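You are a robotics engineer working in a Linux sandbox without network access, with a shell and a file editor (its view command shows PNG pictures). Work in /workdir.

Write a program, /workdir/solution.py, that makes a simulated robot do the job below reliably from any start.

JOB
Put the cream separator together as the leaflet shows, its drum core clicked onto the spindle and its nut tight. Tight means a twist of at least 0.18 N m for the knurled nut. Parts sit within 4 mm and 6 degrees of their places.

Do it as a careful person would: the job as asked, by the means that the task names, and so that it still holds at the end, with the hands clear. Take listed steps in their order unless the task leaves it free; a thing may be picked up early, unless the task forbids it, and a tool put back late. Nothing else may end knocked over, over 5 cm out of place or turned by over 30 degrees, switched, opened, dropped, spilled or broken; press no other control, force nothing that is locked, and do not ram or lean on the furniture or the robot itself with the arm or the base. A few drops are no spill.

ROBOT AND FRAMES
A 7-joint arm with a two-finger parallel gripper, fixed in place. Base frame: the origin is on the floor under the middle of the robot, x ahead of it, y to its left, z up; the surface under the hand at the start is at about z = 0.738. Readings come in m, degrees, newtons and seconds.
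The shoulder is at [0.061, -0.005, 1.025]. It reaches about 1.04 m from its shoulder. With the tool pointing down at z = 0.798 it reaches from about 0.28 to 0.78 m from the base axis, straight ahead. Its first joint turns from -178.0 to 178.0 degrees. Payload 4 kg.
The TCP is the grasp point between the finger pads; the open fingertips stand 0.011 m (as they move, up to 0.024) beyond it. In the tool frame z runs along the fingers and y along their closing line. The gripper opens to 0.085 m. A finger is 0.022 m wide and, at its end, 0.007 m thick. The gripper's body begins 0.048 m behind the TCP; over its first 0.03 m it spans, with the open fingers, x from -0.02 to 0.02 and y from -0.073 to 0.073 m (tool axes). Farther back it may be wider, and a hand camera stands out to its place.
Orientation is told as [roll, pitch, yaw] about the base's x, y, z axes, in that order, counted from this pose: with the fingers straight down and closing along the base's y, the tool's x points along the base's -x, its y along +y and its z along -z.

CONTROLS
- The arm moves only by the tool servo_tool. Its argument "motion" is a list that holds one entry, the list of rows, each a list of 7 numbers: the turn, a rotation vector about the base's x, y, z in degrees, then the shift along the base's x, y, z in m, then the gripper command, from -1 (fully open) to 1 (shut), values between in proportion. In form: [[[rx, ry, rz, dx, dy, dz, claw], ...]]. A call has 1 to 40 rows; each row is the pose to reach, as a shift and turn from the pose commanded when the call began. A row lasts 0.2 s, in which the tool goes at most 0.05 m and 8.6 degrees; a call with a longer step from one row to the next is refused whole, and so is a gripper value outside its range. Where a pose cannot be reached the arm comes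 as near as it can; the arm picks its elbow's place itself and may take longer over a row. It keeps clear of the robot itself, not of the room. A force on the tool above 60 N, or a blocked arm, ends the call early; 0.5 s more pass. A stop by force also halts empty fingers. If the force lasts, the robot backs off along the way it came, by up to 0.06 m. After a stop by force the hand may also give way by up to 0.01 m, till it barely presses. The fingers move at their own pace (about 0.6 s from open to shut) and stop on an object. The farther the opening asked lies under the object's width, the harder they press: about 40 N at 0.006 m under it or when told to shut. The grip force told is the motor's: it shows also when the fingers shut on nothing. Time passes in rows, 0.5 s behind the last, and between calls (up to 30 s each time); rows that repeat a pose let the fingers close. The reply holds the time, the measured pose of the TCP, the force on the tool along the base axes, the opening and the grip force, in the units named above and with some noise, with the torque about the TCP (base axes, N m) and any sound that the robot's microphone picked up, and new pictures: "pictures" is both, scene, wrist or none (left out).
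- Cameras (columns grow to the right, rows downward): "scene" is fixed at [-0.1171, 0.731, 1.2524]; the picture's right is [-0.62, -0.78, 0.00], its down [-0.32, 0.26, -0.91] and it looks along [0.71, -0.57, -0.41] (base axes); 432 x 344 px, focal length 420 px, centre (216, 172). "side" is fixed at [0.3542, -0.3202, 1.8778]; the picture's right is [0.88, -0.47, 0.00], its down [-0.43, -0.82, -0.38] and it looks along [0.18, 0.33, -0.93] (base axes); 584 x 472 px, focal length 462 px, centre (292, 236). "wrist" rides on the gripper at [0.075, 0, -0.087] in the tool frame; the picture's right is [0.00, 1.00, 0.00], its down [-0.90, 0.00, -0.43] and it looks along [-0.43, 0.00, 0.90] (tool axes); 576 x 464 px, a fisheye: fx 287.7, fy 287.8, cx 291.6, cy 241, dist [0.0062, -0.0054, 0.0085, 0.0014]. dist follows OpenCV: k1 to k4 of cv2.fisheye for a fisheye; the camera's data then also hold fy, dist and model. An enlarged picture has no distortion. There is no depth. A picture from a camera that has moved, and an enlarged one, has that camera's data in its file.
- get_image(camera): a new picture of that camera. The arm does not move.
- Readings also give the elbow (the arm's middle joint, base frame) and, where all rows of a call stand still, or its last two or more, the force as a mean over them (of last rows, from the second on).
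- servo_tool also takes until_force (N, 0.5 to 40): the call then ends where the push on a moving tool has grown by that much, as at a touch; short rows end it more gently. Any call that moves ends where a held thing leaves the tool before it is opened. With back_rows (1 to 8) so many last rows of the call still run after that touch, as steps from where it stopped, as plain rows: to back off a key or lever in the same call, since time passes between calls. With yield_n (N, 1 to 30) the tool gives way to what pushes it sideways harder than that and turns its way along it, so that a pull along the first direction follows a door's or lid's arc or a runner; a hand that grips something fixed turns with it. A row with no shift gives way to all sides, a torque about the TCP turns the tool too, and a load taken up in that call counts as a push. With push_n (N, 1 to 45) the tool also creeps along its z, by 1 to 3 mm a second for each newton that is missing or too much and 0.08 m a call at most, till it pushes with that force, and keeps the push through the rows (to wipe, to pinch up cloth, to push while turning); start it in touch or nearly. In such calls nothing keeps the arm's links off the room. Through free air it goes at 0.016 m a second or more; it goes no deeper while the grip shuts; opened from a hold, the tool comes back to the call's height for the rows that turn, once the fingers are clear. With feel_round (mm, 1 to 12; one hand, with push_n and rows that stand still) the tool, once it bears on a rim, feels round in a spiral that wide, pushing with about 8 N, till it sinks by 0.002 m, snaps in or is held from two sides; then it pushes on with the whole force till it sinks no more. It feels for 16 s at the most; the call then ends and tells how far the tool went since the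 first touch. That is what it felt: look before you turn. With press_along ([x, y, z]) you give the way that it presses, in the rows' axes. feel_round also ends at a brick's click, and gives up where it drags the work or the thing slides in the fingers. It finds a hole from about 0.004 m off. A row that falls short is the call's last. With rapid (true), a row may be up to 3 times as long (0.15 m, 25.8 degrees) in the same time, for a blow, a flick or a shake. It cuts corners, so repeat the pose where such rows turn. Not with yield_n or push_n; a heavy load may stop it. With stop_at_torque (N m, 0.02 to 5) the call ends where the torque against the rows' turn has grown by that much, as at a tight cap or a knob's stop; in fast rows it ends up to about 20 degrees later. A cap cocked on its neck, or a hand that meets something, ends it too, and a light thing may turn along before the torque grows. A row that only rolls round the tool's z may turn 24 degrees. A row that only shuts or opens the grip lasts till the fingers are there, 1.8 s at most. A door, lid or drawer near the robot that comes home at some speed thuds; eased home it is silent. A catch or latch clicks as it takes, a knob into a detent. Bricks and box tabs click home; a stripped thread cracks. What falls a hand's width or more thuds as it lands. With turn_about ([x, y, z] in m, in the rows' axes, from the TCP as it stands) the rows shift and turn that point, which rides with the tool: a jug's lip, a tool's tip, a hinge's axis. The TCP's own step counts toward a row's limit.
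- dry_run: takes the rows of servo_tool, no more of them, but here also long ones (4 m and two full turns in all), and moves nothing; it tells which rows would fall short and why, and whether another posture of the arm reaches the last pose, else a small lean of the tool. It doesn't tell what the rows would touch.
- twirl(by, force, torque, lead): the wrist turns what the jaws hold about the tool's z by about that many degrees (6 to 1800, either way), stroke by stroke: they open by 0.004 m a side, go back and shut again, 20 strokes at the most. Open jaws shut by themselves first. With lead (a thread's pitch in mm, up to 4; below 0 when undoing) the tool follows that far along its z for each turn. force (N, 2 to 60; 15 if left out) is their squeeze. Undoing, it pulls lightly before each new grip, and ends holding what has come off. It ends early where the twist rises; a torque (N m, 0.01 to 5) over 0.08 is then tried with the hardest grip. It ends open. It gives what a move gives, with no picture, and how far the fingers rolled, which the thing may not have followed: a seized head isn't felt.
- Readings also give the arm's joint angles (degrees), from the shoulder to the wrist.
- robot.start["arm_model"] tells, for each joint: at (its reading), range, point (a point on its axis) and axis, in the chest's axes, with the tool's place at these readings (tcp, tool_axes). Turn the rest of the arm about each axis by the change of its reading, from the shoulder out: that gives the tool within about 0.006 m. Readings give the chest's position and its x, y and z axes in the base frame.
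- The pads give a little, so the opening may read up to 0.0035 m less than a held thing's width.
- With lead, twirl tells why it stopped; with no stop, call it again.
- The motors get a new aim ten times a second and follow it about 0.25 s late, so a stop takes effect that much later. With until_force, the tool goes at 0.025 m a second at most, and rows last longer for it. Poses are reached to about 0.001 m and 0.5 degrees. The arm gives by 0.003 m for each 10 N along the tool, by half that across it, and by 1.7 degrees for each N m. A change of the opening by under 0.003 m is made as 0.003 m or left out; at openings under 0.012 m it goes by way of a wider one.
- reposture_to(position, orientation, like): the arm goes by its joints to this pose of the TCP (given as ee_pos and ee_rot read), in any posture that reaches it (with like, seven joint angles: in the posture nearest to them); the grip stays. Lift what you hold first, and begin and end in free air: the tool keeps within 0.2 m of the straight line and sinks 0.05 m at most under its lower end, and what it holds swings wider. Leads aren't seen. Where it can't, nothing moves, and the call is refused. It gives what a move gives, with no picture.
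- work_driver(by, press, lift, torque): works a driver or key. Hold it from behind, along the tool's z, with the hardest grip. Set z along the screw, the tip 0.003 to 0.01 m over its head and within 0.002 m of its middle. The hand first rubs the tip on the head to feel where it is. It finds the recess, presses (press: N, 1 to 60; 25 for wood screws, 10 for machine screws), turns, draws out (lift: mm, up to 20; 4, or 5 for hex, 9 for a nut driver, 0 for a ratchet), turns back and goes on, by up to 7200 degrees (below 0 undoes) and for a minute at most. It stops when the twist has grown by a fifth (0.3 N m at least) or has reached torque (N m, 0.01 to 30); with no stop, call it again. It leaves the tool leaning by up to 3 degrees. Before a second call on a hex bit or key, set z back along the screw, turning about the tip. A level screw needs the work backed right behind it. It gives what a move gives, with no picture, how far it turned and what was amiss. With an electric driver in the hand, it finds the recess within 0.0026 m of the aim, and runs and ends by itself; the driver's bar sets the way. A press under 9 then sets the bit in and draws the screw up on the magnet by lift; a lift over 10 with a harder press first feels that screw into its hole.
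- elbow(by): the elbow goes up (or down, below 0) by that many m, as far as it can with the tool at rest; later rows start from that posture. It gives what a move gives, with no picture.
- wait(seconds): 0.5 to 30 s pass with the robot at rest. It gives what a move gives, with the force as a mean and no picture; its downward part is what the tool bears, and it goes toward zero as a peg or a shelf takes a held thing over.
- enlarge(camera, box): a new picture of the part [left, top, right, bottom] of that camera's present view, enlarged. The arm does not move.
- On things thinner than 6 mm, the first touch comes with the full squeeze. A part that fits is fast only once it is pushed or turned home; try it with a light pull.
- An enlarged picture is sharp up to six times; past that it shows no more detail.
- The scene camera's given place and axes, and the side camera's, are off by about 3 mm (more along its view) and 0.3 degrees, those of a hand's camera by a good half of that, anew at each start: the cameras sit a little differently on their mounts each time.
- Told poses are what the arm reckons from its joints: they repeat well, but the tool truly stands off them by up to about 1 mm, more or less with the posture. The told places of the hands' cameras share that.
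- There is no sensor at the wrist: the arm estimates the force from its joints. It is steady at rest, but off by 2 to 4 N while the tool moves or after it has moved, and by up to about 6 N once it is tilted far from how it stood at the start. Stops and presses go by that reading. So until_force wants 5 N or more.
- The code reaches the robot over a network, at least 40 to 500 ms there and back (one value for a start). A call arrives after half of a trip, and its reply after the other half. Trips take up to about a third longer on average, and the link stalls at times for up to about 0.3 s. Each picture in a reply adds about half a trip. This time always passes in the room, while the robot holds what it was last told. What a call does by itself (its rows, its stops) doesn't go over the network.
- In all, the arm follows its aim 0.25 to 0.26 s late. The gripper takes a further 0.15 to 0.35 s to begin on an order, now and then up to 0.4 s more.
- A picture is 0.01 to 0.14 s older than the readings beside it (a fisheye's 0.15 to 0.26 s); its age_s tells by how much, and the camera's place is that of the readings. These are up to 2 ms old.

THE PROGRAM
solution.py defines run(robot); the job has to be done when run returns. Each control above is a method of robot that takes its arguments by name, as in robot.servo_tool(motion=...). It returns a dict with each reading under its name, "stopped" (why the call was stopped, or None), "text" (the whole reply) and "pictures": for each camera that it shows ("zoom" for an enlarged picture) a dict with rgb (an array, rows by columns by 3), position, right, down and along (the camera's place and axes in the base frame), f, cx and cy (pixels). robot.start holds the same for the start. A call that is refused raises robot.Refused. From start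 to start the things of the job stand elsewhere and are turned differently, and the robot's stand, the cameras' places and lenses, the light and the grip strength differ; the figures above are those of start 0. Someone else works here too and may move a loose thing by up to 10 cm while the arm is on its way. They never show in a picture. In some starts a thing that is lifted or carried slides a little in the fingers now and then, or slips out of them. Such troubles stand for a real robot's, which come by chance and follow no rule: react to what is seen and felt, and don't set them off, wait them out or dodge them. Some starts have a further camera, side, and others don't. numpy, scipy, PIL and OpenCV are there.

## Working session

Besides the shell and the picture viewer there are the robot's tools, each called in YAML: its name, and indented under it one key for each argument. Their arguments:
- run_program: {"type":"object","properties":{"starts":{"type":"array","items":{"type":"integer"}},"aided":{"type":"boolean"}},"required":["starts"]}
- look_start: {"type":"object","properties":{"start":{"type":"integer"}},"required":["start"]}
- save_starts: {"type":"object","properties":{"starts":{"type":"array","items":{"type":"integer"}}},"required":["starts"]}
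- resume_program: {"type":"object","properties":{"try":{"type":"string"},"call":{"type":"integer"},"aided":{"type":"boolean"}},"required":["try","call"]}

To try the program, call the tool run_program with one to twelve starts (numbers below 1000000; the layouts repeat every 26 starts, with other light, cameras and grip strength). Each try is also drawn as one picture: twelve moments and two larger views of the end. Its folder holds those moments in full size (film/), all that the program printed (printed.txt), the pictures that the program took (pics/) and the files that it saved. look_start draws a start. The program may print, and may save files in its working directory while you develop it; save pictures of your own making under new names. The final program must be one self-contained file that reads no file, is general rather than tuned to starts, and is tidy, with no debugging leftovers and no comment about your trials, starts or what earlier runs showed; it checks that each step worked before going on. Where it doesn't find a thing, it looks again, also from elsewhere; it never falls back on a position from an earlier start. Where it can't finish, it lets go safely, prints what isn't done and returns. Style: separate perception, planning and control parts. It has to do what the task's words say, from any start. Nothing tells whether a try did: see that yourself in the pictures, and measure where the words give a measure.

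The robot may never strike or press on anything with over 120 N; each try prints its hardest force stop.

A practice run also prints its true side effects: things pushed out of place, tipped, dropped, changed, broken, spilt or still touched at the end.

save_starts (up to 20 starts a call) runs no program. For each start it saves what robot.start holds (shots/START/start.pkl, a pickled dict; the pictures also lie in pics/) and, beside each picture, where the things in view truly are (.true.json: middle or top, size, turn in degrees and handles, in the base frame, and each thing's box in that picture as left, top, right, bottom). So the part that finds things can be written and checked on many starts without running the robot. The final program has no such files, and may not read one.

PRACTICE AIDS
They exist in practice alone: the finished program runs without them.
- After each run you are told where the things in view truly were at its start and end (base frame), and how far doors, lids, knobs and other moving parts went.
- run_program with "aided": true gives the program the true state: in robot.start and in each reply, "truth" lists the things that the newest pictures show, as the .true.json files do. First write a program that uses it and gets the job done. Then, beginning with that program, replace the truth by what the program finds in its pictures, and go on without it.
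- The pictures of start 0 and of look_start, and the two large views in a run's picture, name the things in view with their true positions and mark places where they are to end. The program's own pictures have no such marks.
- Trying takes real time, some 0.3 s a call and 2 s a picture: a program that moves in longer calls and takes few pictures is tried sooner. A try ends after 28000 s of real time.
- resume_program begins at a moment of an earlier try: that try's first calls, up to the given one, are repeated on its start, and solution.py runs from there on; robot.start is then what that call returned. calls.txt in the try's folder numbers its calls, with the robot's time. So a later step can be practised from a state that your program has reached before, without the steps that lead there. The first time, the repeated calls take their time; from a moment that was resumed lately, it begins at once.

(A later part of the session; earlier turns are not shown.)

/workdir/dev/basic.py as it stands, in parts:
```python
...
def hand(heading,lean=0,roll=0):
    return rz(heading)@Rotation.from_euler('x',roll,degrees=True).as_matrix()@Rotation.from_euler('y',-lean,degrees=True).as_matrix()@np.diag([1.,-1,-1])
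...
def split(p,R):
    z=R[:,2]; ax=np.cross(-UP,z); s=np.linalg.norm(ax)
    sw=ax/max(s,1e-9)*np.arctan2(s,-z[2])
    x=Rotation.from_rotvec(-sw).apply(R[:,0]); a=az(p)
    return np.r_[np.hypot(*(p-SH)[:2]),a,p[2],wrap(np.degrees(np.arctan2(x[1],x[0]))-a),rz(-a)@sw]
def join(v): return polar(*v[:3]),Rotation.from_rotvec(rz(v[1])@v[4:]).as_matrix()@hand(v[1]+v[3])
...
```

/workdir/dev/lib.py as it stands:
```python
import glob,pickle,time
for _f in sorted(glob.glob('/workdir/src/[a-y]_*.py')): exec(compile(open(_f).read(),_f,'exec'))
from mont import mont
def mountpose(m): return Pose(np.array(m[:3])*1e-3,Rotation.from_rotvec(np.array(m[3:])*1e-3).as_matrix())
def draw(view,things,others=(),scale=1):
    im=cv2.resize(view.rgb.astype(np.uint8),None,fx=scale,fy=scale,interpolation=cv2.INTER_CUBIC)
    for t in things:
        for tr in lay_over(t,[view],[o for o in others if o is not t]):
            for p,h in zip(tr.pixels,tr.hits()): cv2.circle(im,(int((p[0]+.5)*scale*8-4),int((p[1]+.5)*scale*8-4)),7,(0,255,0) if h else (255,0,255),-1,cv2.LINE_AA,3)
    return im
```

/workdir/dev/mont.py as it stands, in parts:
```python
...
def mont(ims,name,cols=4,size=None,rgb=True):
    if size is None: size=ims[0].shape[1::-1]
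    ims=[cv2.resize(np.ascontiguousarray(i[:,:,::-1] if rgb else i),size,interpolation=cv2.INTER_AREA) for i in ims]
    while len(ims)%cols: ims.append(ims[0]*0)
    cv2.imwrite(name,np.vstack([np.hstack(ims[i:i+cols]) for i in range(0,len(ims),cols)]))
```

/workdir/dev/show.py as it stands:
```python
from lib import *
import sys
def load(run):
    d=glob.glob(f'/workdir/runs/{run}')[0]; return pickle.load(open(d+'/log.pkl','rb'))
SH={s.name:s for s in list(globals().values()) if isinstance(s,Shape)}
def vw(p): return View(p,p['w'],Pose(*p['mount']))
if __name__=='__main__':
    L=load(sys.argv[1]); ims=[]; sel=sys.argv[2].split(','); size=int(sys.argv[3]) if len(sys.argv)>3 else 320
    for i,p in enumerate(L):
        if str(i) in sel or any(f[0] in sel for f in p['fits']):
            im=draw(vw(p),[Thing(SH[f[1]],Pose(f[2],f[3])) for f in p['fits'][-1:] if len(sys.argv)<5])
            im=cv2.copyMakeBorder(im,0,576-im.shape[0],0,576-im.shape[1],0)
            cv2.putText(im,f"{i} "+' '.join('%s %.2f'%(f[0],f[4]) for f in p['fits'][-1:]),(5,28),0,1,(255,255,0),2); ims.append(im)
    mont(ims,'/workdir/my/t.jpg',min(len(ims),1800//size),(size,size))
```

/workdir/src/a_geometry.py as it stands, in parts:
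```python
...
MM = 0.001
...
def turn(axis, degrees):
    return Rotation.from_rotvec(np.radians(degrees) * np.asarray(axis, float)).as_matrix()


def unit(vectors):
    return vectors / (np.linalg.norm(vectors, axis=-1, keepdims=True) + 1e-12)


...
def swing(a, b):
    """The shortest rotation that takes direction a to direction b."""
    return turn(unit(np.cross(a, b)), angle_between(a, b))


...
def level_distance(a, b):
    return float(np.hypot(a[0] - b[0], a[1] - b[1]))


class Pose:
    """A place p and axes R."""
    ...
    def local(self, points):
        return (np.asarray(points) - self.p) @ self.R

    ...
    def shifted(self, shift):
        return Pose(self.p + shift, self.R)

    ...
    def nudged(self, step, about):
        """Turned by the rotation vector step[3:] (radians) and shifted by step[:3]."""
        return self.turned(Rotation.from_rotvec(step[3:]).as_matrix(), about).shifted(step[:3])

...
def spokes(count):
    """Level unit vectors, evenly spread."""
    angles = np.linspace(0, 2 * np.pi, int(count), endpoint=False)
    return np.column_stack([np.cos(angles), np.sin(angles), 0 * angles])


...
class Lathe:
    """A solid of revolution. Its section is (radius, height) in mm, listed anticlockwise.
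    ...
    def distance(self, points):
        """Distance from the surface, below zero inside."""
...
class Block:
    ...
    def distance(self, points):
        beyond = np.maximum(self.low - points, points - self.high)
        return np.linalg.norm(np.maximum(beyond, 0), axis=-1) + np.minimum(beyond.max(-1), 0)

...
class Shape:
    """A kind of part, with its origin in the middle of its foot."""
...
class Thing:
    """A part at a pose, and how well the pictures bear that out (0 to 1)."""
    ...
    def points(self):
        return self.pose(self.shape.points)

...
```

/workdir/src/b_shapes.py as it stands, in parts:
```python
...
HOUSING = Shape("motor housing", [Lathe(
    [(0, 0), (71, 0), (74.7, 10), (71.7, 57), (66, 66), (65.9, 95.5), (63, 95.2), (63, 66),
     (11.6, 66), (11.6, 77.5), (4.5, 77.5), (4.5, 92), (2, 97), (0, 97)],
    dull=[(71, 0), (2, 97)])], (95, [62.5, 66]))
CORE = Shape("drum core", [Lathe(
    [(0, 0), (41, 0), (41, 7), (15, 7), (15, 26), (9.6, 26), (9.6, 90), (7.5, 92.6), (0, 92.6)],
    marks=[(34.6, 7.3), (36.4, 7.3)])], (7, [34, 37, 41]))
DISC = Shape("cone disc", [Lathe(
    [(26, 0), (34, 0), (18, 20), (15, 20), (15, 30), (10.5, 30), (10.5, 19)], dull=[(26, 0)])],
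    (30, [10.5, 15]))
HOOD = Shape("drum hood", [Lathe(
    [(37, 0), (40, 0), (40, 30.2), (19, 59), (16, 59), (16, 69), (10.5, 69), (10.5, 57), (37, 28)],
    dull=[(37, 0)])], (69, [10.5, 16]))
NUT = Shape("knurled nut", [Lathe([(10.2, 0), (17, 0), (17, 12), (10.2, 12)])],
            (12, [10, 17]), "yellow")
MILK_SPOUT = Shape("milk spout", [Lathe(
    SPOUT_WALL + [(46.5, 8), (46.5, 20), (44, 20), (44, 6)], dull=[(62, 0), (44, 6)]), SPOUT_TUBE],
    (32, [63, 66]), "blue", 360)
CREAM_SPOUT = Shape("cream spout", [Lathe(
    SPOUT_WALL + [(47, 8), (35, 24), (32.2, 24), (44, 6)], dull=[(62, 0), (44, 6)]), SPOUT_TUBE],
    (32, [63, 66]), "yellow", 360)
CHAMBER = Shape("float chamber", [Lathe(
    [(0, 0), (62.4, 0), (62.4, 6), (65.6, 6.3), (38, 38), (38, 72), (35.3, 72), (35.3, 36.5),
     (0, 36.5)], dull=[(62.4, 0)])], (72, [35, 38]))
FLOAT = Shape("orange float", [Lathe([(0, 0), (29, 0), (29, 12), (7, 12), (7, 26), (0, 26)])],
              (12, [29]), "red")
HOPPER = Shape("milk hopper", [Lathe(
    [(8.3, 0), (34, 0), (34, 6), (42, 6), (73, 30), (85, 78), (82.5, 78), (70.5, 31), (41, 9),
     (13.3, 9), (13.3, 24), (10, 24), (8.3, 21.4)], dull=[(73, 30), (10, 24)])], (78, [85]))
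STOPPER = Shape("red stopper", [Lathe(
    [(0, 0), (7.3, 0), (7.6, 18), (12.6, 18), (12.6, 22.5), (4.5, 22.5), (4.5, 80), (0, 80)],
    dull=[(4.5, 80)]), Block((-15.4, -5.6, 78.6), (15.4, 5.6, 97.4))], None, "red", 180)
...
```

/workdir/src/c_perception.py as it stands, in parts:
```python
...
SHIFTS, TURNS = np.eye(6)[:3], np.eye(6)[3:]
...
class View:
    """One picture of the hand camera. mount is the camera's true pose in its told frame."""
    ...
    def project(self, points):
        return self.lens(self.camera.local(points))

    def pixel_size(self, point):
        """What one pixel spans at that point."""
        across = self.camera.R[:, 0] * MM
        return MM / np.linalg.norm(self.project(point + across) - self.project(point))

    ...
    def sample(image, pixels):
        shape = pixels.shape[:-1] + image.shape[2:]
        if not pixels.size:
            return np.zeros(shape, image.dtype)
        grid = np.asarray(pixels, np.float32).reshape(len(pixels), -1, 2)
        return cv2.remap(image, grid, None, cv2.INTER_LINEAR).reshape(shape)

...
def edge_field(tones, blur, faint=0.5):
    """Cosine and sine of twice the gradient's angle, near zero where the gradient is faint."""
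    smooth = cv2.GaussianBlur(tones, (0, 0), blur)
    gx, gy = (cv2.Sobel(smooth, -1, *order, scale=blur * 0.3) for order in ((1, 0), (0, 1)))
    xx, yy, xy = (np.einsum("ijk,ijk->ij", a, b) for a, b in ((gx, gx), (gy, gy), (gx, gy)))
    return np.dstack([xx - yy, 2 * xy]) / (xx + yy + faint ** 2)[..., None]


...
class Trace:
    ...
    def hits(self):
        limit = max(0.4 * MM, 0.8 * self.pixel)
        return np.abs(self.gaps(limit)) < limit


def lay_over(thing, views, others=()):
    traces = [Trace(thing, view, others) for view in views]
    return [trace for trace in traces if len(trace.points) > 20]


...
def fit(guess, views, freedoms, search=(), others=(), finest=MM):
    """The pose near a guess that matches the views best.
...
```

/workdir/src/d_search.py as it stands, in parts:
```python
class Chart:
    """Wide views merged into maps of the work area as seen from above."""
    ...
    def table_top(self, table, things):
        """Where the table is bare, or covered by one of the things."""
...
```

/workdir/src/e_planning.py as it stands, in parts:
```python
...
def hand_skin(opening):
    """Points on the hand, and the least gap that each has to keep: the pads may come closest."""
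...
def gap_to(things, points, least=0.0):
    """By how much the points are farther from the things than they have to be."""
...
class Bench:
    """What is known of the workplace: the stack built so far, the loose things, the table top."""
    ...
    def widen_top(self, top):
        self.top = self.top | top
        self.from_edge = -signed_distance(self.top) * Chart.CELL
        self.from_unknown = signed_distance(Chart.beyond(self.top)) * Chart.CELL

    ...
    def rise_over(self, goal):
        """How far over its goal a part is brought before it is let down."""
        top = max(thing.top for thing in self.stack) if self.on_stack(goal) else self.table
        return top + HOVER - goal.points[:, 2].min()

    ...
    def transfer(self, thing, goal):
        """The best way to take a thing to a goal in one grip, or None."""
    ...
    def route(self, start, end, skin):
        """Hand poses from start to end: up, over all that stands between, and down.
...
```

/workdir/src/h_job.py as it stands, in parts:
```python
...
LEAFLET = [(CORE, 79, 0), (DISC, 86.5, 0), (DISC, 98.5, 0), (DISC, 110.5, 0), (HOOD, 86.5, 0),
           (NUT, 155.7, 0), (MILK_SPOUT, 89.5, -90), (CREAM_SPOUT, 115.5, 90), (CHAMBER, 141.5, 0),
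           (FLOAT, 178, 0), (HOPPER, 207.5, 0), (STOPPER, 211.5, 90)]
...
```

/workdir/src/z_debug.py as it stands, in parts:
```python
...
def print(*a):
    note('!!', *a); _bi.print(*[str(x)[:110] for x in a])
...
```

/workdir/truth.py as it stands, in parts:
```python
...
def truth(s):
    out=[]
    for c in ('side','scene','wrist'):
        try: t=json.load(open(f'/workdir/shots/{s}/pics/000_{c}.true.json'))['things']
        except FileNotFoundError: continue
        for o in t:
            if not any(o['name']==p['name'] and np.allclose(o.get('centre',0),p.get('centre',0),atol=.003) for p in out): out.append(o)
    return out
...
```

```bash
cd /workdir/dev && cat > showm.py <<'EOF'
from show import *
# usage: showm.py size raw|fit run:idx,idx run:idx ...
size=int(sys.argv[1]); ims=[]
for a in sys.argv[3:]:
    run,idx=a.split(':'); L=load(run.replace('s','_start'))
    for i in map(int,idx.split(',')):
        p=L[i]
        im=draw(vw(p),[Thing(SH[f[1]],Pose(f[2],f[3])) for f in p['fits'][-1:] if sys.argv[2]=='fit'])
        im=cv2.copyMakeBorder(im,0,576-im.shape[0],0,576-im.shape[1],0)
        cv2.putText(im,f"{run} {i} "+' '.join('%s %.2f'%(f[0],f[4]) for f in p['fits'][-1:]),(5,28),0,1,(255,255,0),2); ims.append(im)
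    del L
mont(ims,'/workdir/my/t.jpg',min(len(ims),1800//size),(size,size))
EOF
python3 showm.py 576 fit 014s11:63,85 014s10:63,79 014s5:72,73
```

```text
(no output)
```

View /workdir/my/t.jpg

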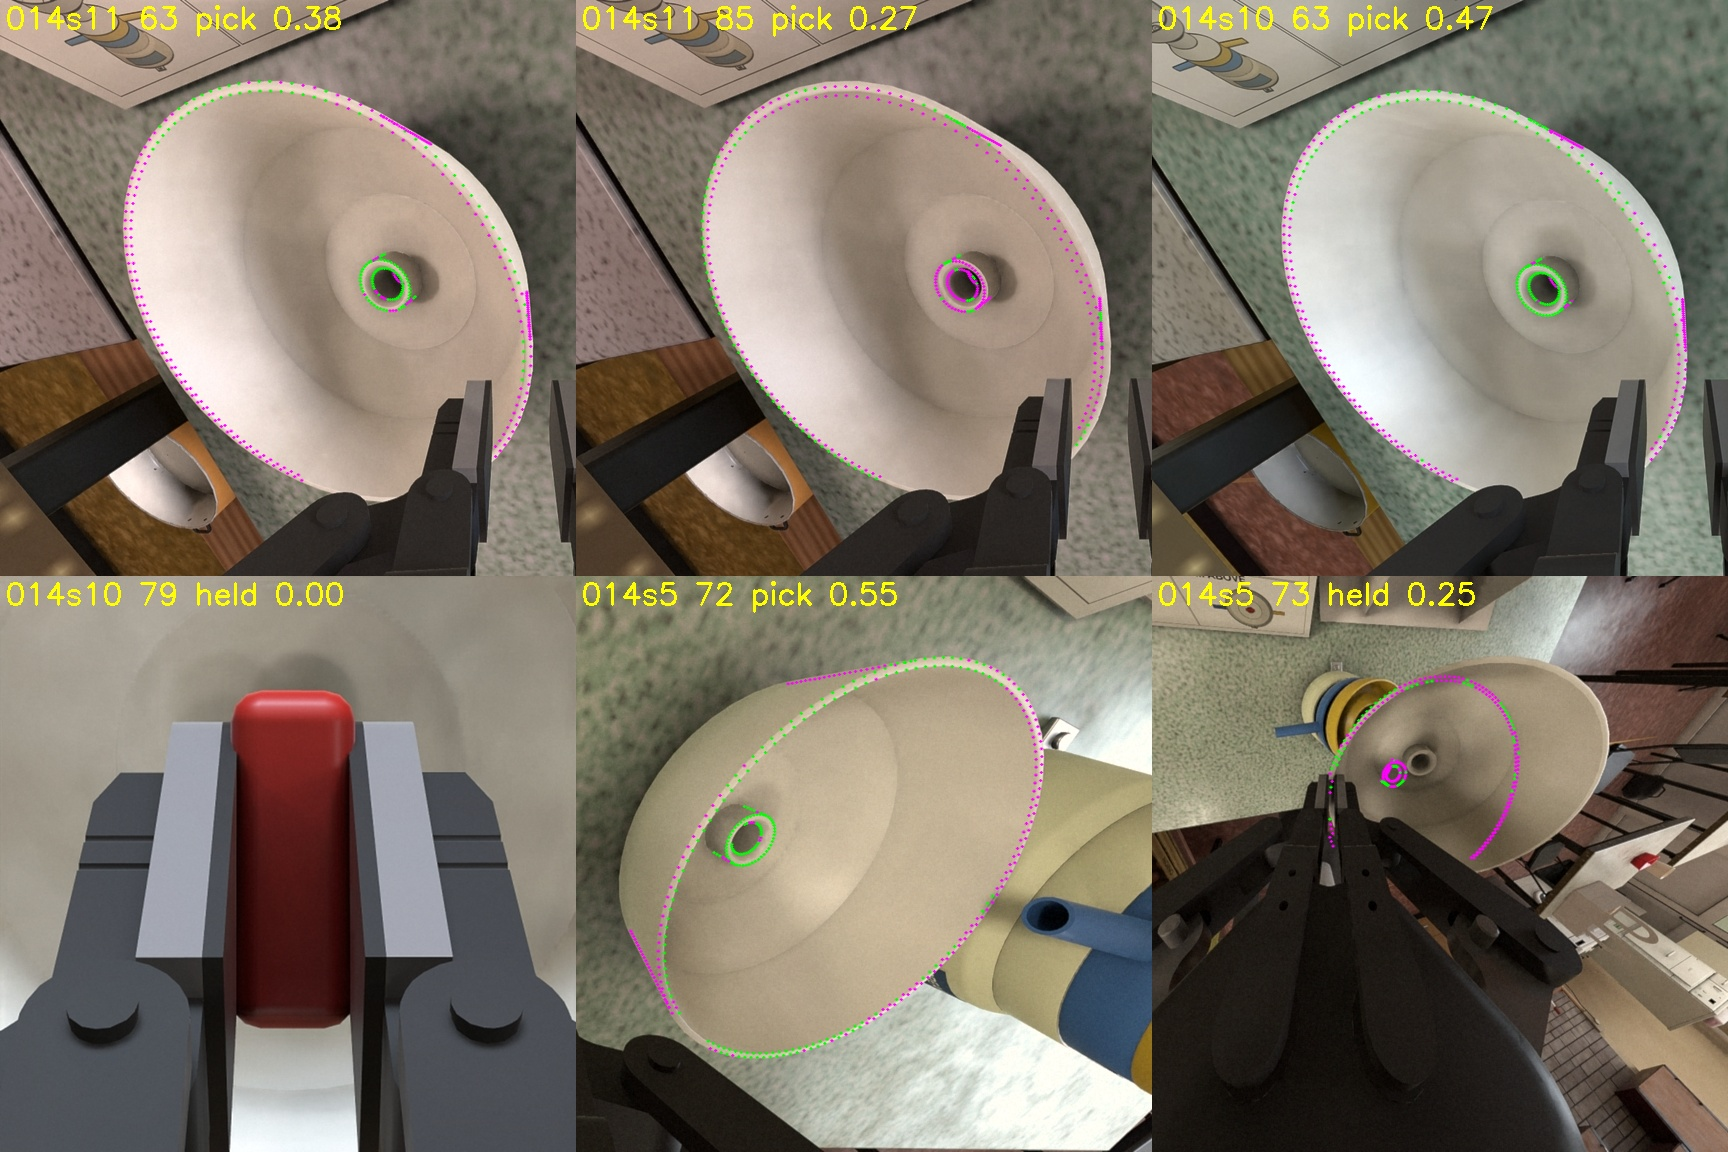

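```bash
cd /workdir/dev && cat > gather.py <<'EOF'
# collects the close views of each shape from logs into /workdir/my/obs_<name>.pkl
from show import *
import collections,re
OBS=collections.defaultdict(list)
for pat in sys.argv[1:]:
  for d in sorted(glob.glob(f'/workdir/runs/{pat}')):
    L=pickle.load(open(d+'/log.pkl','rb')); H=None; seen=collections.Counter()
    for i,p in enumerate(L):
        for f in p['fits']:
            if f[0]=='label': H=(f[2],f[3])
    i=0
    while i<len(L):
        p=L[i]; n=1
        if p['fits'] and p['fits'][-1][0] in('pick','held','insp'):
            f=p['fits'][-1]; n=2 if f[0]=='insp' else 1
            seen[f[1],f[0]]+=f[4]>0.36
            if f[4]>(0.36 if f[0]=='pick' else 0.59) and seen[f[1],f[0]]<=3: OBS[f[1]].append(dict(run=d.split('/')[-1],i=i,kind=f[0],pose=(f[2],f[3]),m=f[4],H=H,pics=L[i:i+n]))
        i+=n
for k,v in OBS.items(): pickle.dump(v,open('/workdir/my/obs_%s.pkl'%k.replace(' ','_'),'wb')); print(k,len(v))
EOF
python3 gather.py '013_*' '014_*'
cat > refine.py <<'EOF'
from show import *
def seats_of(H):
    return [Thing(s,H*Pose(h*MM*Z,turn(Z,y))) for s,h,y in LEAFLET]
def groups(shape,kinds=('pick','held','insp')):
    G=[]
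    for o in pickle.load(open('/workdir/my/obs_%s.pkl'%shape.name.replace(' ','_'),'rb')):
        if o['kind'] not in kinds: continue
        H=Pose(*o['H']); P=Pose(*o['pose']); S=seats_of(H); others=[]; seat=None
        if o['kind']=='insp':
            k=min((i for i,s in enumerate(S) if s.shape.name==shape.name),key=lambda i:abs(S[i].pose.p[2]-P.p[2])); others=[Thing(HOUSING,H)]+S[:k]; seat=S[k].pose
        elif o['kind']=='pick' and level_distance(P.p,H.p)<.03: continue
        G.append(dict(o,pose=P,H=H,others=others,seat=seat,views=[vw(p) for p in o['pics']]))
    return G
def refine(shape,section,marks=(),dull=(),iters=6,fixed=(),extra=()):
    G=groups(shape); pts=np.array([*section,*marks],float); n=len(section)
    di=[i for i,c in enumerate(section) if c in dull]
    for it in range(iters):
        P=[tuple(p) for p in pts]
        lathe=Lathe(P[:n],marks=P[n:],dull=[P[i] for i in di]); sh=Shape(shape.name,[lathe,*shape.solids[1:]],period=shape.period)
        K=2*len(pts); A=np.eye(K)/(1.5*MM)**2*30; b=np.zeros(K); hit=np.zeros((len(pts)+1,2)); back=[]; ms=[]
        for i,c in fixed: A[2*i+c,2*i+c]*=1e8
        span=(1.8 if it<2 else 1.0 if it<4 else .6)*MM
        for g in G:
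            t=Thing(sh,g['pose']); Js=[];rs=[];hh=[]
            for tr in lay_over(t,g['views'],g['others']):
                gaps=tr.gaps(span); rz=np.c_[np.hypot(tr.points[:,0],tr.points[:,1]),tr.points[:,2]]/MM
                d=np.linalg.norm(rz[:,None]-pts,axis=2); k=np.where(d.min(1)<.01,d.argmin(1),len(pts)); h=tr.hits(); hh.append(h)
                np.add.at(hit,k,np.c_[h,np.ones(len(h))])
                out=unit(tr.points*[1,1,0])@t.pose.R.T; J=np.zeros((len(k),K+2+6)); J[:,-6:]=tr.slopes
                J[np.arange(len(k)),2*k]=(tr.slopes[:,:3]*out).sum(1); J[np.arange(len(k)),2*k+1]=tr.slopes[:,:3]@t.pose.R[:,2]
                ok=np.isfinite(gaps); w=1/(1+(gaps[ok]/(.4*span))**2)/(1*MM)
                Js.append(np.delete(J[ok],[K,K+1],1)*w[:,None]); rs.append(gaps[ok]*w)
            if not Js: back.append(None); continue
            ms.append(np.concatenate(hh).mean()); g['m']=ms[-1]
            sig=np.array([.01]*3+[.3]*3); want=np.zeros(6)
            if g['kind']!='held' and t.pose.tilt<3:
                sig[3:5]=.001; want[3:]=Rotation.from_matrix(swing(t.pose.R[:,2],Z)).as_rotvec()
            if g['kind']=='pick': sig[2]=.0001; want[2]=g['H'].p[2]-t.pose.p[2]
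            Js.append(np.hstack([np.zeros((6,K)),np.diag(1/sig)])); rs.append(want/sig)
            J=np.vstack(Js); r=np.concatenate(rs); N=J.T@J; v=J.T@r; Pi=np.linalg.inv(N[K:,K:])
            A+=N[:K,:K]-N[:K,K:]@Pi@N[K:,:K]; b+=v[:K]-N[:K,K:]@Pi@v[K:]; back.append((Pi,v[K:],N[K:,:K],t))
        x=np.linalg.solve(A,b); pts+=x.reshape(-1,2)/MM
        for g,q in zip(G,back):
            if q: g['pose']=g['pose'].nudged(q[0]@(q[1]-q[2]@x),q[3].middle)
    print(shape.name,'match mean %.2f min %.2f'%(np.mean(ms),np.min(ms)),'flank hit %.2f n %d'%(hit[-1,0]/max(hit[-1,1],1),hit[-1,1]/len(G)))
    print('  ',' '.join('(%.1f,%.1f)'%tuple(p)+(':%.2f/%d'%(h[0]/h[1],h[1]/len(G)) if h[1] else '') for p,h in zip(pts,hit)))
    dz=[(g['pose'].p[2]-g['seat'].p[2])*1e3 for g in G if g['seat']]; print('   seat dz',np.round(sorted(dz),1))
    return sh,G
def rzmap(shape,G,rmax,zmax,name='t'):
    # edge evidence over (r,z), from visible places only
    R,Zs=np.meshgrid(np.arange(0,rmax,.5),np.arange(-3,zmax,.5)); tot=np.zeros(R.size); cnt=np.zeros(R.size)
    d=shape.solids[0].distance(np.c_[R.ravel(),0*R.ravel(),Zs.ravel()]*MM); sel=np.where(np.abs(d)<4*MM)[0]
    for g in G[::2]:
        for v in g['views']:
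            F=edge_field(v.tones,1.0,2.0)*v.clear[...,None]
            for o in spokes(24):
                p=g['pose']((R.ravel()[sel,None]*o+Zs.ravel()[sel,None]*Z)*MM); px=v.project(p); t=unit(v.project(p+1e-4*g['pose'].R@np.cross(Z,o))-px); nx,ny=t[:,1],-t[:,0]
                f=View.sample(F,px); tot[sel]+=f[:,0]*(nx*nx-ny*ny)+f[:,1]*2*nx*ny; cnt[sel]+=View.sample(v.clear,px)
    m=(tot/np.maximum(cnt,1)).reshape(R.shape); im=cv2.applyColorMap(np.clip(m/m.max()*255,0,255).astype(np.uint8),cv2.COLORMAP_VIRIDIS); im=cv2.resize(im,None,fx=4,fy=4,interpolation=cv2.INTER_CUBIC)
    cv2.polylines(im,[np.rint((shape.solids[0].section/MM+[0,3])*8+1.5).astype(np.int32)],True,(0,0,255),1)
    return im[::-1,:,::-1]
EOF
cat > _r.py <<'EOF'
from refine import *
def sec(s): return [tuple(np.round(p/MM,1)) for p in s.solids[0].section]
ims=[]
sh,G=refine(HOPPER,sec(HOPPER),marks=[(70.4,31.1),(41,9.1),(73.1,30)],dull=[(73, 30), (10, 24)],iters=10); ims.append(rzmap(sh,G,92,84))
sh,G=refine(DISC,sec(DISC),marks=[(15.1,20.1)],dull=[(26,0)],iters=8); ims.append(rzmap(sh,G,40,84))
sh,G=refine(CHAMBER,sec(CHAMBER),marks=[(38.1,38.1),(35.2,36.6)],dull=[(62.4,0)],iters=8); ims.append(rzmap(sh,G,72,84))
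from PIL import Image
Image.fromarray(np.hstack(ims)).save('/workdir/my/t.jpg',quality=90)
EOF
time python3 _r.py
```

```text
drum core 45
cone disc 98
drum hood 33
knurled nut 44
red stopper 48
milk spout 31
cream spout 32
float chamber 32
orange float 34
milk hopper 34
milk hopper match mean 0.59 min 0.39 flank hit 0.69 n 47
   (8.6,0.6):0.64/11 (34.0,0.0) (34.0,6.0) (42.0,6.0) (73.0,30.0) (84.7,79.0):0.76/150 (82.1,78.9):0.58/144 (70.5,31.0) (41.0,9.0) (13.3,9.0) (13.4,25.0):0.93/59 (10.0,24.0) (8.3,22.4):0.92/50 (71.3,32.5):0.20/114 (41.5,10.1):0.32/103 (73.3,31.3):0.78/19
   seat dz [-1.1 -1.1 -1.  -0.8 -0.6 -0.5 -0.5 -0.4 -0.4]
cone disc match mean 0.90 min 0.70 flank hit 0.95 n 7
   (26.0,0.0) (33.6,0.6):0.85/80 (17.9,20.2):0.91/45 (15.0,20.0) (14.9,30.0):0.93/51 (10.6,29.9):0.95/46 (10.5,19.2):0.77/18 (15.1,20.1):0.85/32
   seat dz [-1.8 -1.4 -0.6 -0.   0.2  0.3  0.4  0.5  0.6  0.8  0.8  0.8  1.   1.
  1.1  1.1  1.2  1.2  1.3  1.3  1.4  1.5  1.5  1.7  1.7  1.8  1.9  2.
  2.4  2.8  3.1  3.5]
float chamber match mean 0.85 min 0.64 flank hit 0.71 n 38
   (0.0,0.0) (62.4,0.0) (62.4,6.0) (65.4,7.4):0.92/104 (38.0,38.0) (37.8,72.8):0.84/89 (35.2,72.8):0.88/87 (35.3,36.5) (0.0,36.5) (38.1,39.4):0.89/41 (34.0,37.7):0.63/56
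   seat dz [-1.4 -0.7 -0.7 -0.7 -0.4 -0.3 -0.2 -0.2 -0.1 -0.1]
real	0m23.857s
user	0m27.425s
sys	0m3.387s
```

View /workdir/my/t.jpg

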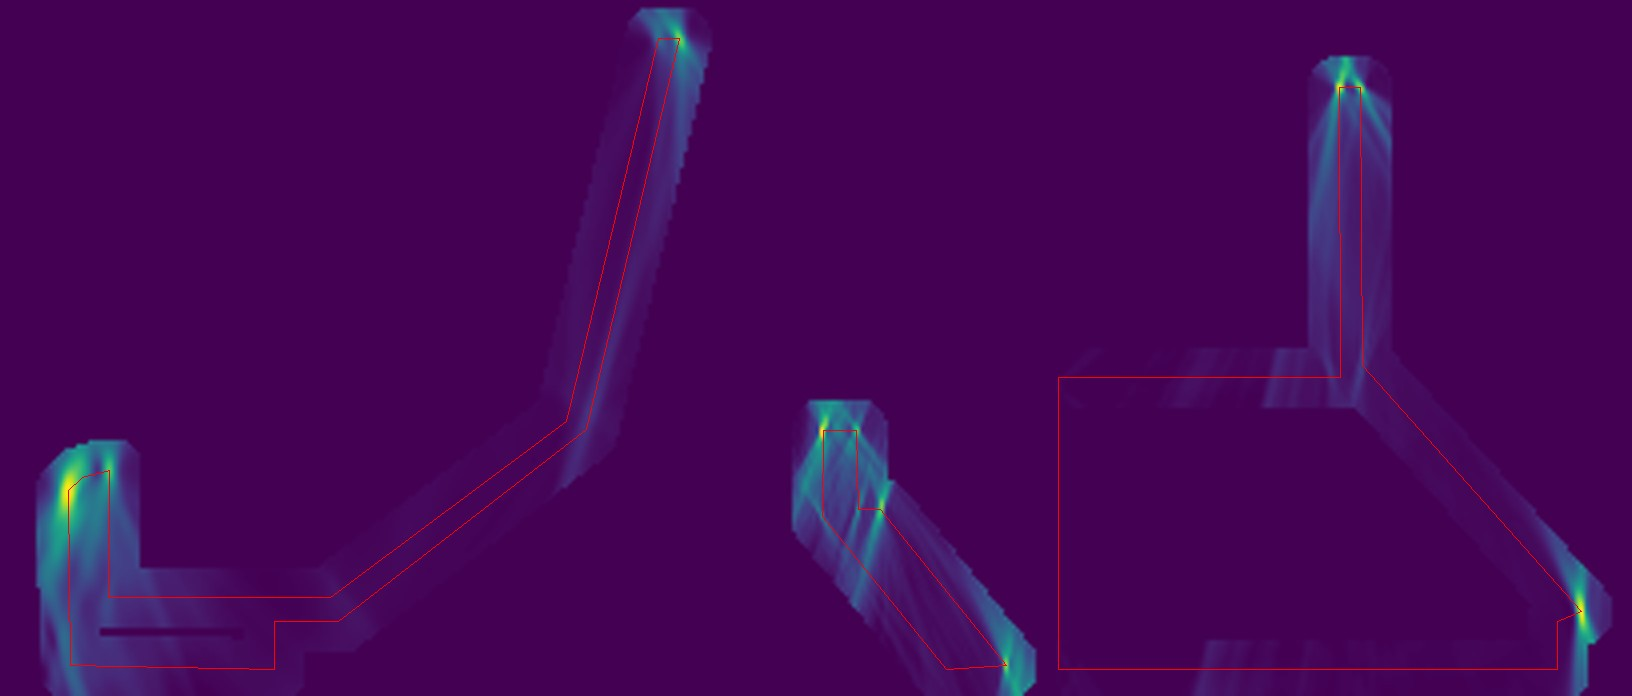

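```bash
cd /workdir/dev && cat > _r.py <<'EOF'
from refine import *
sys.path.insert(0,'/workdir'); from truth import truth
import collections
T=collections.defaultdict(dict); H={}
shapes=[CORE,DISC,HOOD,NUT,MILK_SPOUT,CREAM_SPOUT,CHAMBER,FLOAT,HOPPER,STOPPER]
def tz(s): return np.mean([o['centre'][2]-o['size'][2]/2 for o in truth(s) if o['tilt']==0 and o['name'] in SH])
for sh in shapes:
    for g in groups(sh,('pick',)):
        s=int(g['run'].split('start')[1]); H[s]=g['H'].p[2]
        t=fit(Thing(sh,g['pose']),g['views'],np.vstack([SHIFTS,TURNS[2]]) if sh.period else SHIFTS,SHIFTS*4*MM)
        T[s].setdefault(sh.name,((t.pose.p[2]-tz(s))*1e3,g['m'],t.match))
print('      H  ',' '.join('%-12s'%s.name[-10:] for s in shapes))
for s in sorted(T): print('%2d %5.1f'%(s,(H[s]-tz(s))*1e3),' '.join('%5.1f %2.0f>%2.0f '%(T[s][sh.name][0],100*T[s][sh.name][1],99*T[s][sh.name][2]) if sh.name in T[s] else ' '*12 for sh in shapes))
EOF
time python3 _r.py
```

```text
      H   drum core    cone disc    drum hood    nurled nut   milk spout   ream spout   at chamber   ange float   ilk hopper   ed stopper  
 0  -0.4   1.1 91>93   -1.2 89>92    0.6 91>92   -0.8 93>91    0.3 78>90    0.8 56>85    0.7 59>94    0.1 90>85   -0.2 71>70   -0.6 80>80 
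 1  -1.3   0.1 87>92   -2.1 92>91   -1.0 90>90   -0.9 96>95   -0.5 80>92   -0.8 76>78   -0.6 75>93   -0.8 98>96   -1.0 73>74   -2.1 82>78 
 2  -0.4   0.3 92>92   -0.9 96>94   -0.0 93>93   -0.5 92>91    0.3 71>71    0.6 47>81   -0.2 92>91   -0.4 93>93   -0.2 79>80    0.9 86>86 
 3  -0.6   1.3 86>95   -1.9 94>94   -0.1 95>94   -0.4 99>97   -0.1 89>95   -0.0 70>75   -0.1 94>93   -0.4 98>96   -0.6 80>80   -1.3 90>87 
 4  -0.8   0.3 86>88   -2.0 88>88   -0.2 90>89   -1.0 95>94   -0.1 72>86   -0.2 66>71   -0.3 90>92   -0.7 97>96   -0.9 69>68    0.4 82>85 
 5   0.6   1.3 90>91   -0.9 89>90    0.8 92>92    0.4 95>94    0.8 81>80    1.8 53>82    1.2 81>93    0.5 96>96    0.1 64>75    2.4 84>88 
 6  -0.4   0.3 92>93   -1.3 97>96    0.3 87>87    0.3 93>93   -0.1 68>64    0.2 68>79   -0.0 93>88   -0.2 98>96    0.2 55>63   -1.8 85>86 
 7  -0.9  -0.2 94>93   -1.7 89>90   -0.3 86>87   -0.5 93>94    0.1 76>90   -0.3 73>81   -0.3 89>91   -0.4 94>96   -0.6 64>67   -4.0 76>75 
10   0.1   0.7 93>93   -2.0 79>85    0.2 91>90   -0.3 95>93    0.6 74>78    0.5 74>76   -0.1 95>94    0.0 98>96    1.2 47>66    2.1 72>81 
11  -0.0   1.4 85>88   -1.5 93>93    0.1 88>88   -0.2 89>89    0.4 73>70   -0.0 77>76    0.6 73>90   -0.6 95>93    1.7 38>59              
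12  -1.7  -0.0 91>94   -2.0 96>94   -0.3 84>91   -1.5 96>95                                                                               
real	0m10.393s
user	0m9.308s
sys	0m0.513s
```

```bash
cd /workdir/dev && cat > _r.py <<'EOF'
from refine import *
ims=[]
for g in groups(HOPPER):
    if (g['run'],g['kind']) in (('014_start11','pick'),('014_start6','insp'),('014_start6','held')) and not (g['run']=='014_start11' and g['i']>63):
        t=fit(Thing(HOPPER,g['pose']),g['views'],np.eye(6),SHIFTS*4*MM); print(g['run'],g['kind'],t.match,t.pose.tilt,g['views'][0].pixel_size(t.middle))
        ims.append(draw(g['views'][0],[t]))
mont(ims,'/workdir/my/t.jpg',3,(600,600))
EOF
time python3 _r.py
```

```text
014_start11 pick 0.6861702127659575 0.54962116527738 0.00046069857145121935
014_start6 held 0.6402640264026402 0.7977047537580839 0.0008626920343311169
014_start6 insp 0.8261421319796954 0.10247431449189053 0.0004727260961097733
real	0m1.433s
user	0m1.180s
sys	0m0.187s
```

View /workdir/my/t.jpg

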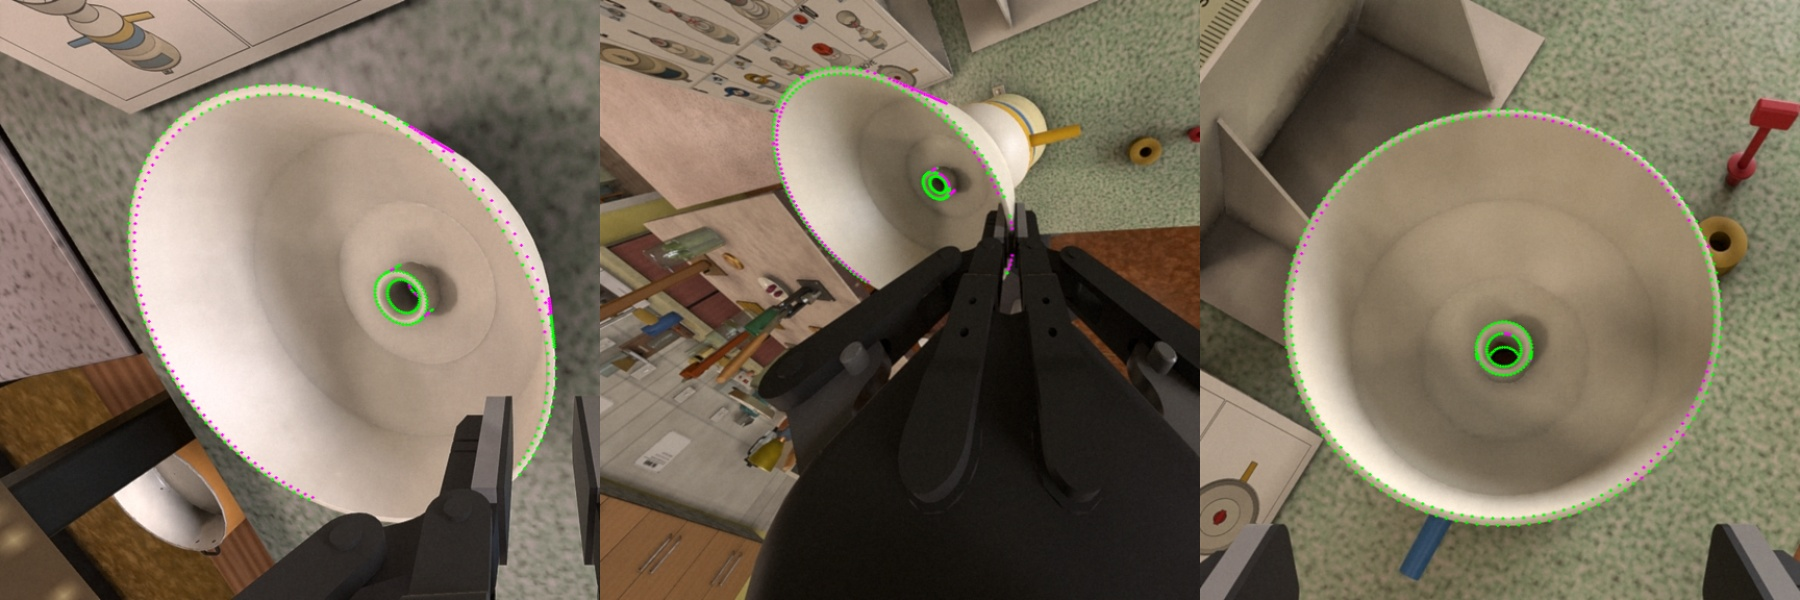

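```bash
cd /workdir/dev && awk '/seen 72/{f=1} f' ../runs/014_start5/notes.txt | head -16 | cut -c1-190; grep -v '^    t' ../runs/014_start5/notes.txt | tail -15 | cut -c1-150; python3 showm.py 450 raw 014s5:62,69,73,74
```

```text
  seen 72 [1.0 -1.2 0.0] 0.00 m 0.55
    t 732.40 n 11  p [146.0 526.4 854.7] err [-0.0 0.3 -0.7] F [0.9 0.3 0.4] w 16.6  
    t 736.40 n 15 feel p [155.9 523.7 813.8] err [-0.1 0.3 0.0] F [0.5 0.2 -0.2] w 16.6  
    t 738.20 n 1  p [155.9 523.7 813.5] err [-0.1 0.3 -0.3] F [-0.1 0.5 0.1] w 2.9  
    t 742.40 n 16  p [85.5 560.9 835.6] err [0.0 -0.2 -0.2] F [-0.4 -0.9 0.0] w 2.9  
    t 746.90 n 17  p [336.1 458.8 1056.0] err [-4.5 2.7 6.7] F [-7.3 2.2 8.0] w 4.8  
  held 73 [-11.9 -2.1 12.9] [0.1 -13.1 -0.0] m 0.25
!! Setback: the milk hopper isn't in the hand as it was taken.
    t 750.60 n 7  p [340.3 456.4 1079.9] err [0.4 -0.1 -0.4] F [0.1 -1.6 -0.6] w 2.9  
    t 755.20 n 17  p [62.7 531.4 852.2] err [0.7 -0.7 -1.6] F [1.6 -0.8 -1.8] w 2.9  
    t 758.20 n 15 feel p [62.0 532.1 833.1] err [-0.0 -0.0 24.3] F [1.3 1.1 0.8] w 2.9 stopped in row 10: the force on the tool changed by as much as was asked; t 
    t 759.30 n 1  p [62.1 532.2 833.5] err [0.1 0.1 0.4] F [1.7 0.5 0.7] w 2.9  
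    t 760.90 n 1  p [62.3 531.3 832.7] err [0.3 -0.8 -0.4] F [1.1 0.3 1.0] w 16.6  
    t 763.50 n 8  p [62.5 531.5 882.5] err [0.5 -0.6 -0.6] F [0.8 0.3 -1.8] w 16.6  
    t 768.10 n 17  p [308.8 411.1 1131.9] err [0.0 0.1 0.0] F [1.9 1.7 0.9] w 84.8  
    t 773.70 n 19  p [425.3 312.5 1132.4] err [0.2 0.3 0.5] F [-1.0 1.2 -0.1] w 84.8  
  held 73 [-11.9 -2.1 12.9] [0.1 -13.1 -0.0] m 0.25
!! Setback: the milk hopper isn't in the hand as it was taken.
  insp milk hopper 74 [-3.5 4.8 -5.3] tilt 5.19 yaw -0.15 m 0.14 cpu 1.11
stock 76 hopper 150,524 0.53 stand 561,214 0.74 stopper 660,236 0.42 cpu 5.88
plan milk hopper stack n 11 r0.52 tw1 lean14 -> r0.54 tw-2 lean14 aside [0.0 0.0 0.0] cost 0.00 cpu 0.45
  seen 84 [1.6 -0.7 0.0] 0.00 m 0.52
  held 85 [3.1 -0.1 -1.3] [-0.3 -0.1 0.0] m 0.78
  insp milk hopper 86 [0.1 -0.5 0.2] tilt 0.63 yaw 0.04 m 0.71 cpu 0.16
plan red stopper stack n 12 r0.64 tw25 lean0 -> r0.54 tw6 lean0 aside [0.0 0.0 0.0] cost 0.05 cpu 0.10
  seen 88 [-0.8 -0.8 0.0] 2.21 m 0.84
  held 89 [-1.4 0.2 0.5] [0.1 0.4 -0.0] m 0.84
  insp red stopper 90 [0.7 0.9 1.6] tilt 0.24 yaw 2.00 m 0.77 cpu 0.13
  insp red stopper 92 [0.8 0.8 -1.0] tilt 0.22 yaw 2.10 m 0.78 cpu 0.13
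!! The cream separator is put together.
end cpu 49.26 pictures 94
```

View /workdir/my/t.jpg

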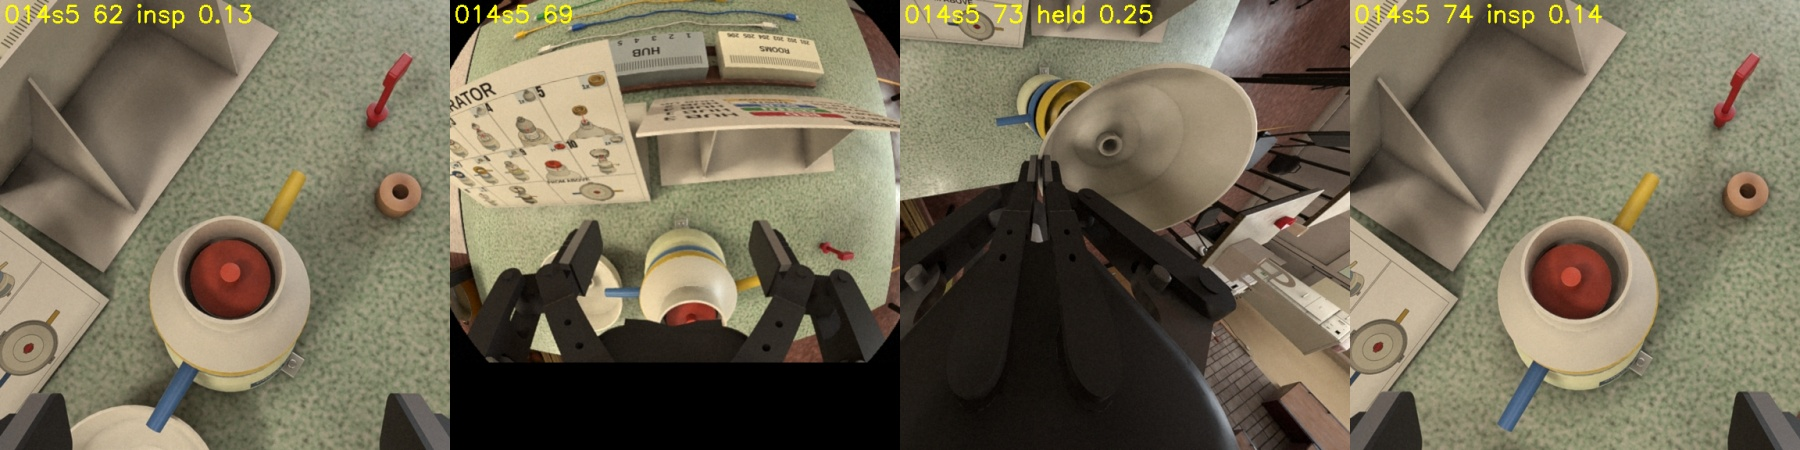

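```bash
cd /workdir/dev && cat > heldstat.py <<'EOF'
import glob,re,sys,numpy as np
for pat in sys.argv[1:]:
  for f in sorted(glob.glob(f'/workdir/runs/{pat}/notes.txt')):
    name=''
    for l in open(f):
        if l.startswith('plan'): name=l[5:75].strip()
        if l.startswith('  held'):
            v=np.array(re.findall(r'-?\d+\.\d+',l),float)
            if abs(v[:3]).max()>2.5 or abs(v[3:6]).max()>3 or v[6]<.62: print(f.split('/')[3],name[:58],l.strip())
EOF
python3 heldstat.py '013*' '014*'; cat > _r.py <<'EOF'
from refine import *
L=load('014_start5'); H=[Pose(f[2],f[3]) for p in L for f in p['fits'] if f[0]=='label'][0]
b=Bench(Thing(HOUSING,H)); S=seats_of(H); b.stack+=S[:10]
ch=Chart([vw(p) for p in L[64:72]]); f=L[72]['fits'][0]; hop=Thing(HOPPER,Pose(f[2],f[3]))
b.widen_top(ch.table_top(b.table,[hop,b.housing])); b.loose=[hop]
plan=b.transfer(hop,S[10]); b.loose=[]; g=plan.grip
start=(hop.pose*g.hand).shifted(plan.aside+.022*Z); end=(plan.goal.pose*g.hand).shifted(b.rise_over(S[10])*Z)
skin=np.vstack([hand_skin(g.opening)[0][::3],g.hand.local(HOPPER.points)])
print(start.p,end.p)
for p in b.route(start,end,skin)[::4]: print(np.round(p.p*1e3),round(gap_to(b.stack,p(skin))*1e3))
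EOF
python3 _r.py
```

```text
013_start0 cream spout stack n 8 r0.75 tw12 lean10 -> r0.54 tw111 lea held 52 [3.3 -0.7 -0.8] [1.4 -0.3 3.1] m 0.70
013_start1 cone disc stack n 2 r0.59 tw0 lean1 -> r0.59 tw15 lean0 as held 48 [-1.7 -0.0 4.3] [0.6 -0.0 -0.0] m 0.89
013_start1 milk hopper stack n 11 r0.58 tw-21 lean14 -> r0.57 tw-7 le held 130 [-3.9 0.5 -3.2] [-0.5 1.0 0.0] m 0.66
013_start1 milk hopper stack n 11 r0.58 tw-21 lean14 -> r0.57 tw-7 le held 131 [-0.1 -0.2 2.9] [1.0 -0.6 -0.0] m 0.66
014_start10 milk hopper stack n 11 r0.58 tw-36 lean14 -> r0.54 tw2 lea held 75 [3.6 -0.6 -0.6] [-0.2 -0.6 0.0] m 0.66
014_start10 red stopper stack n 12 r0.67 tw78 lean30 -> r0.55 tw-82 le held 79 [0.0 0.0 -0.0] [0.0 0.0 0.0] m 0.00
014_start2 milk spout stack n 7 r0.40 tw12 lean30 -> r0.49 tw45 lean3 held 59 [1.2 -0.0 3.7] [1.1 0.1 -0.7] m 0.63
014_start2 cream spout stack n 8 r0.65 tw-16 lean0 -> r0.50 tw-34 lea held 74 [-0.3 0.2 0.5] [-6.3 0.3 -0.0] m 0.76
014_start3 milk spout stack n 7 r0.46 tw-49 lean30 -> r0.65 tw-28 lea held 47 [-3.1 0.5 6.7] [0.1 0.1 0.2] m 0.64
014_start4 red stopper stack n 12 r0.55 tw35 lean45 -> r0.62 tw7 lean held 79 [-3.2 -0.4 4.1] [-0.2 -1.4 -0.2] m 0.79
014_start5 milk hopper stack n 11 r0.53 tw-5 lean14 -> r0.54 tw-2 lea held 73 [-11.9 -2.1 12.9] [0.1 -13.1 -0.0] m 0.25
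014_start5 milk hopper stack n 11 r0.52 tw1 lean14 -> r0.54 tw-2 lean held 85 [3.1 -0.1 -1.3] [-0.3 -0.1 0.0] m 0.78
014_start6 milk spout stack n 7 r0.40 tw21 lean30 -> r0.52 tw51 lean3 held 46 [-0.2 -0.2 0.3] [1.5 0.4 -0.3] m 0.60
014_start7 red stopper stack n 12 r0.56 tw34 lean3 -> r0.56 tw24 lean held 91 [-2.0 -0.1 3.2] [0.1 -0.1 0.0] m 0.82
[0.21111332 0.45863074 0.8357595 ] [0.46200352 0.34868689 1.0492595 ]
[ 211.  459. 1092.] 1000
[ 229.  456. 1085.] 1000
[ 246.  453. 1085.] 1000
[ 264.  449. 1085.] 1000
[ 281.  444. 1085.] 1000
[ 298.  439. 1080.] 1000
[ 316.  433. 1071.] 1000
[ 333.  426. 1050.] 96
[ 350.  419. 1050.] 50
[ 366.  411. 1050.] 37
[ 383.  402. 1050.] 26
[ 399.  393. 1050.] 21
[ 416.  383. 1050.] 20
[ 431.  372. 1049.] 20
[ 447.  361. 1049.] 21
[ 462.  349. 1049.] 22
```

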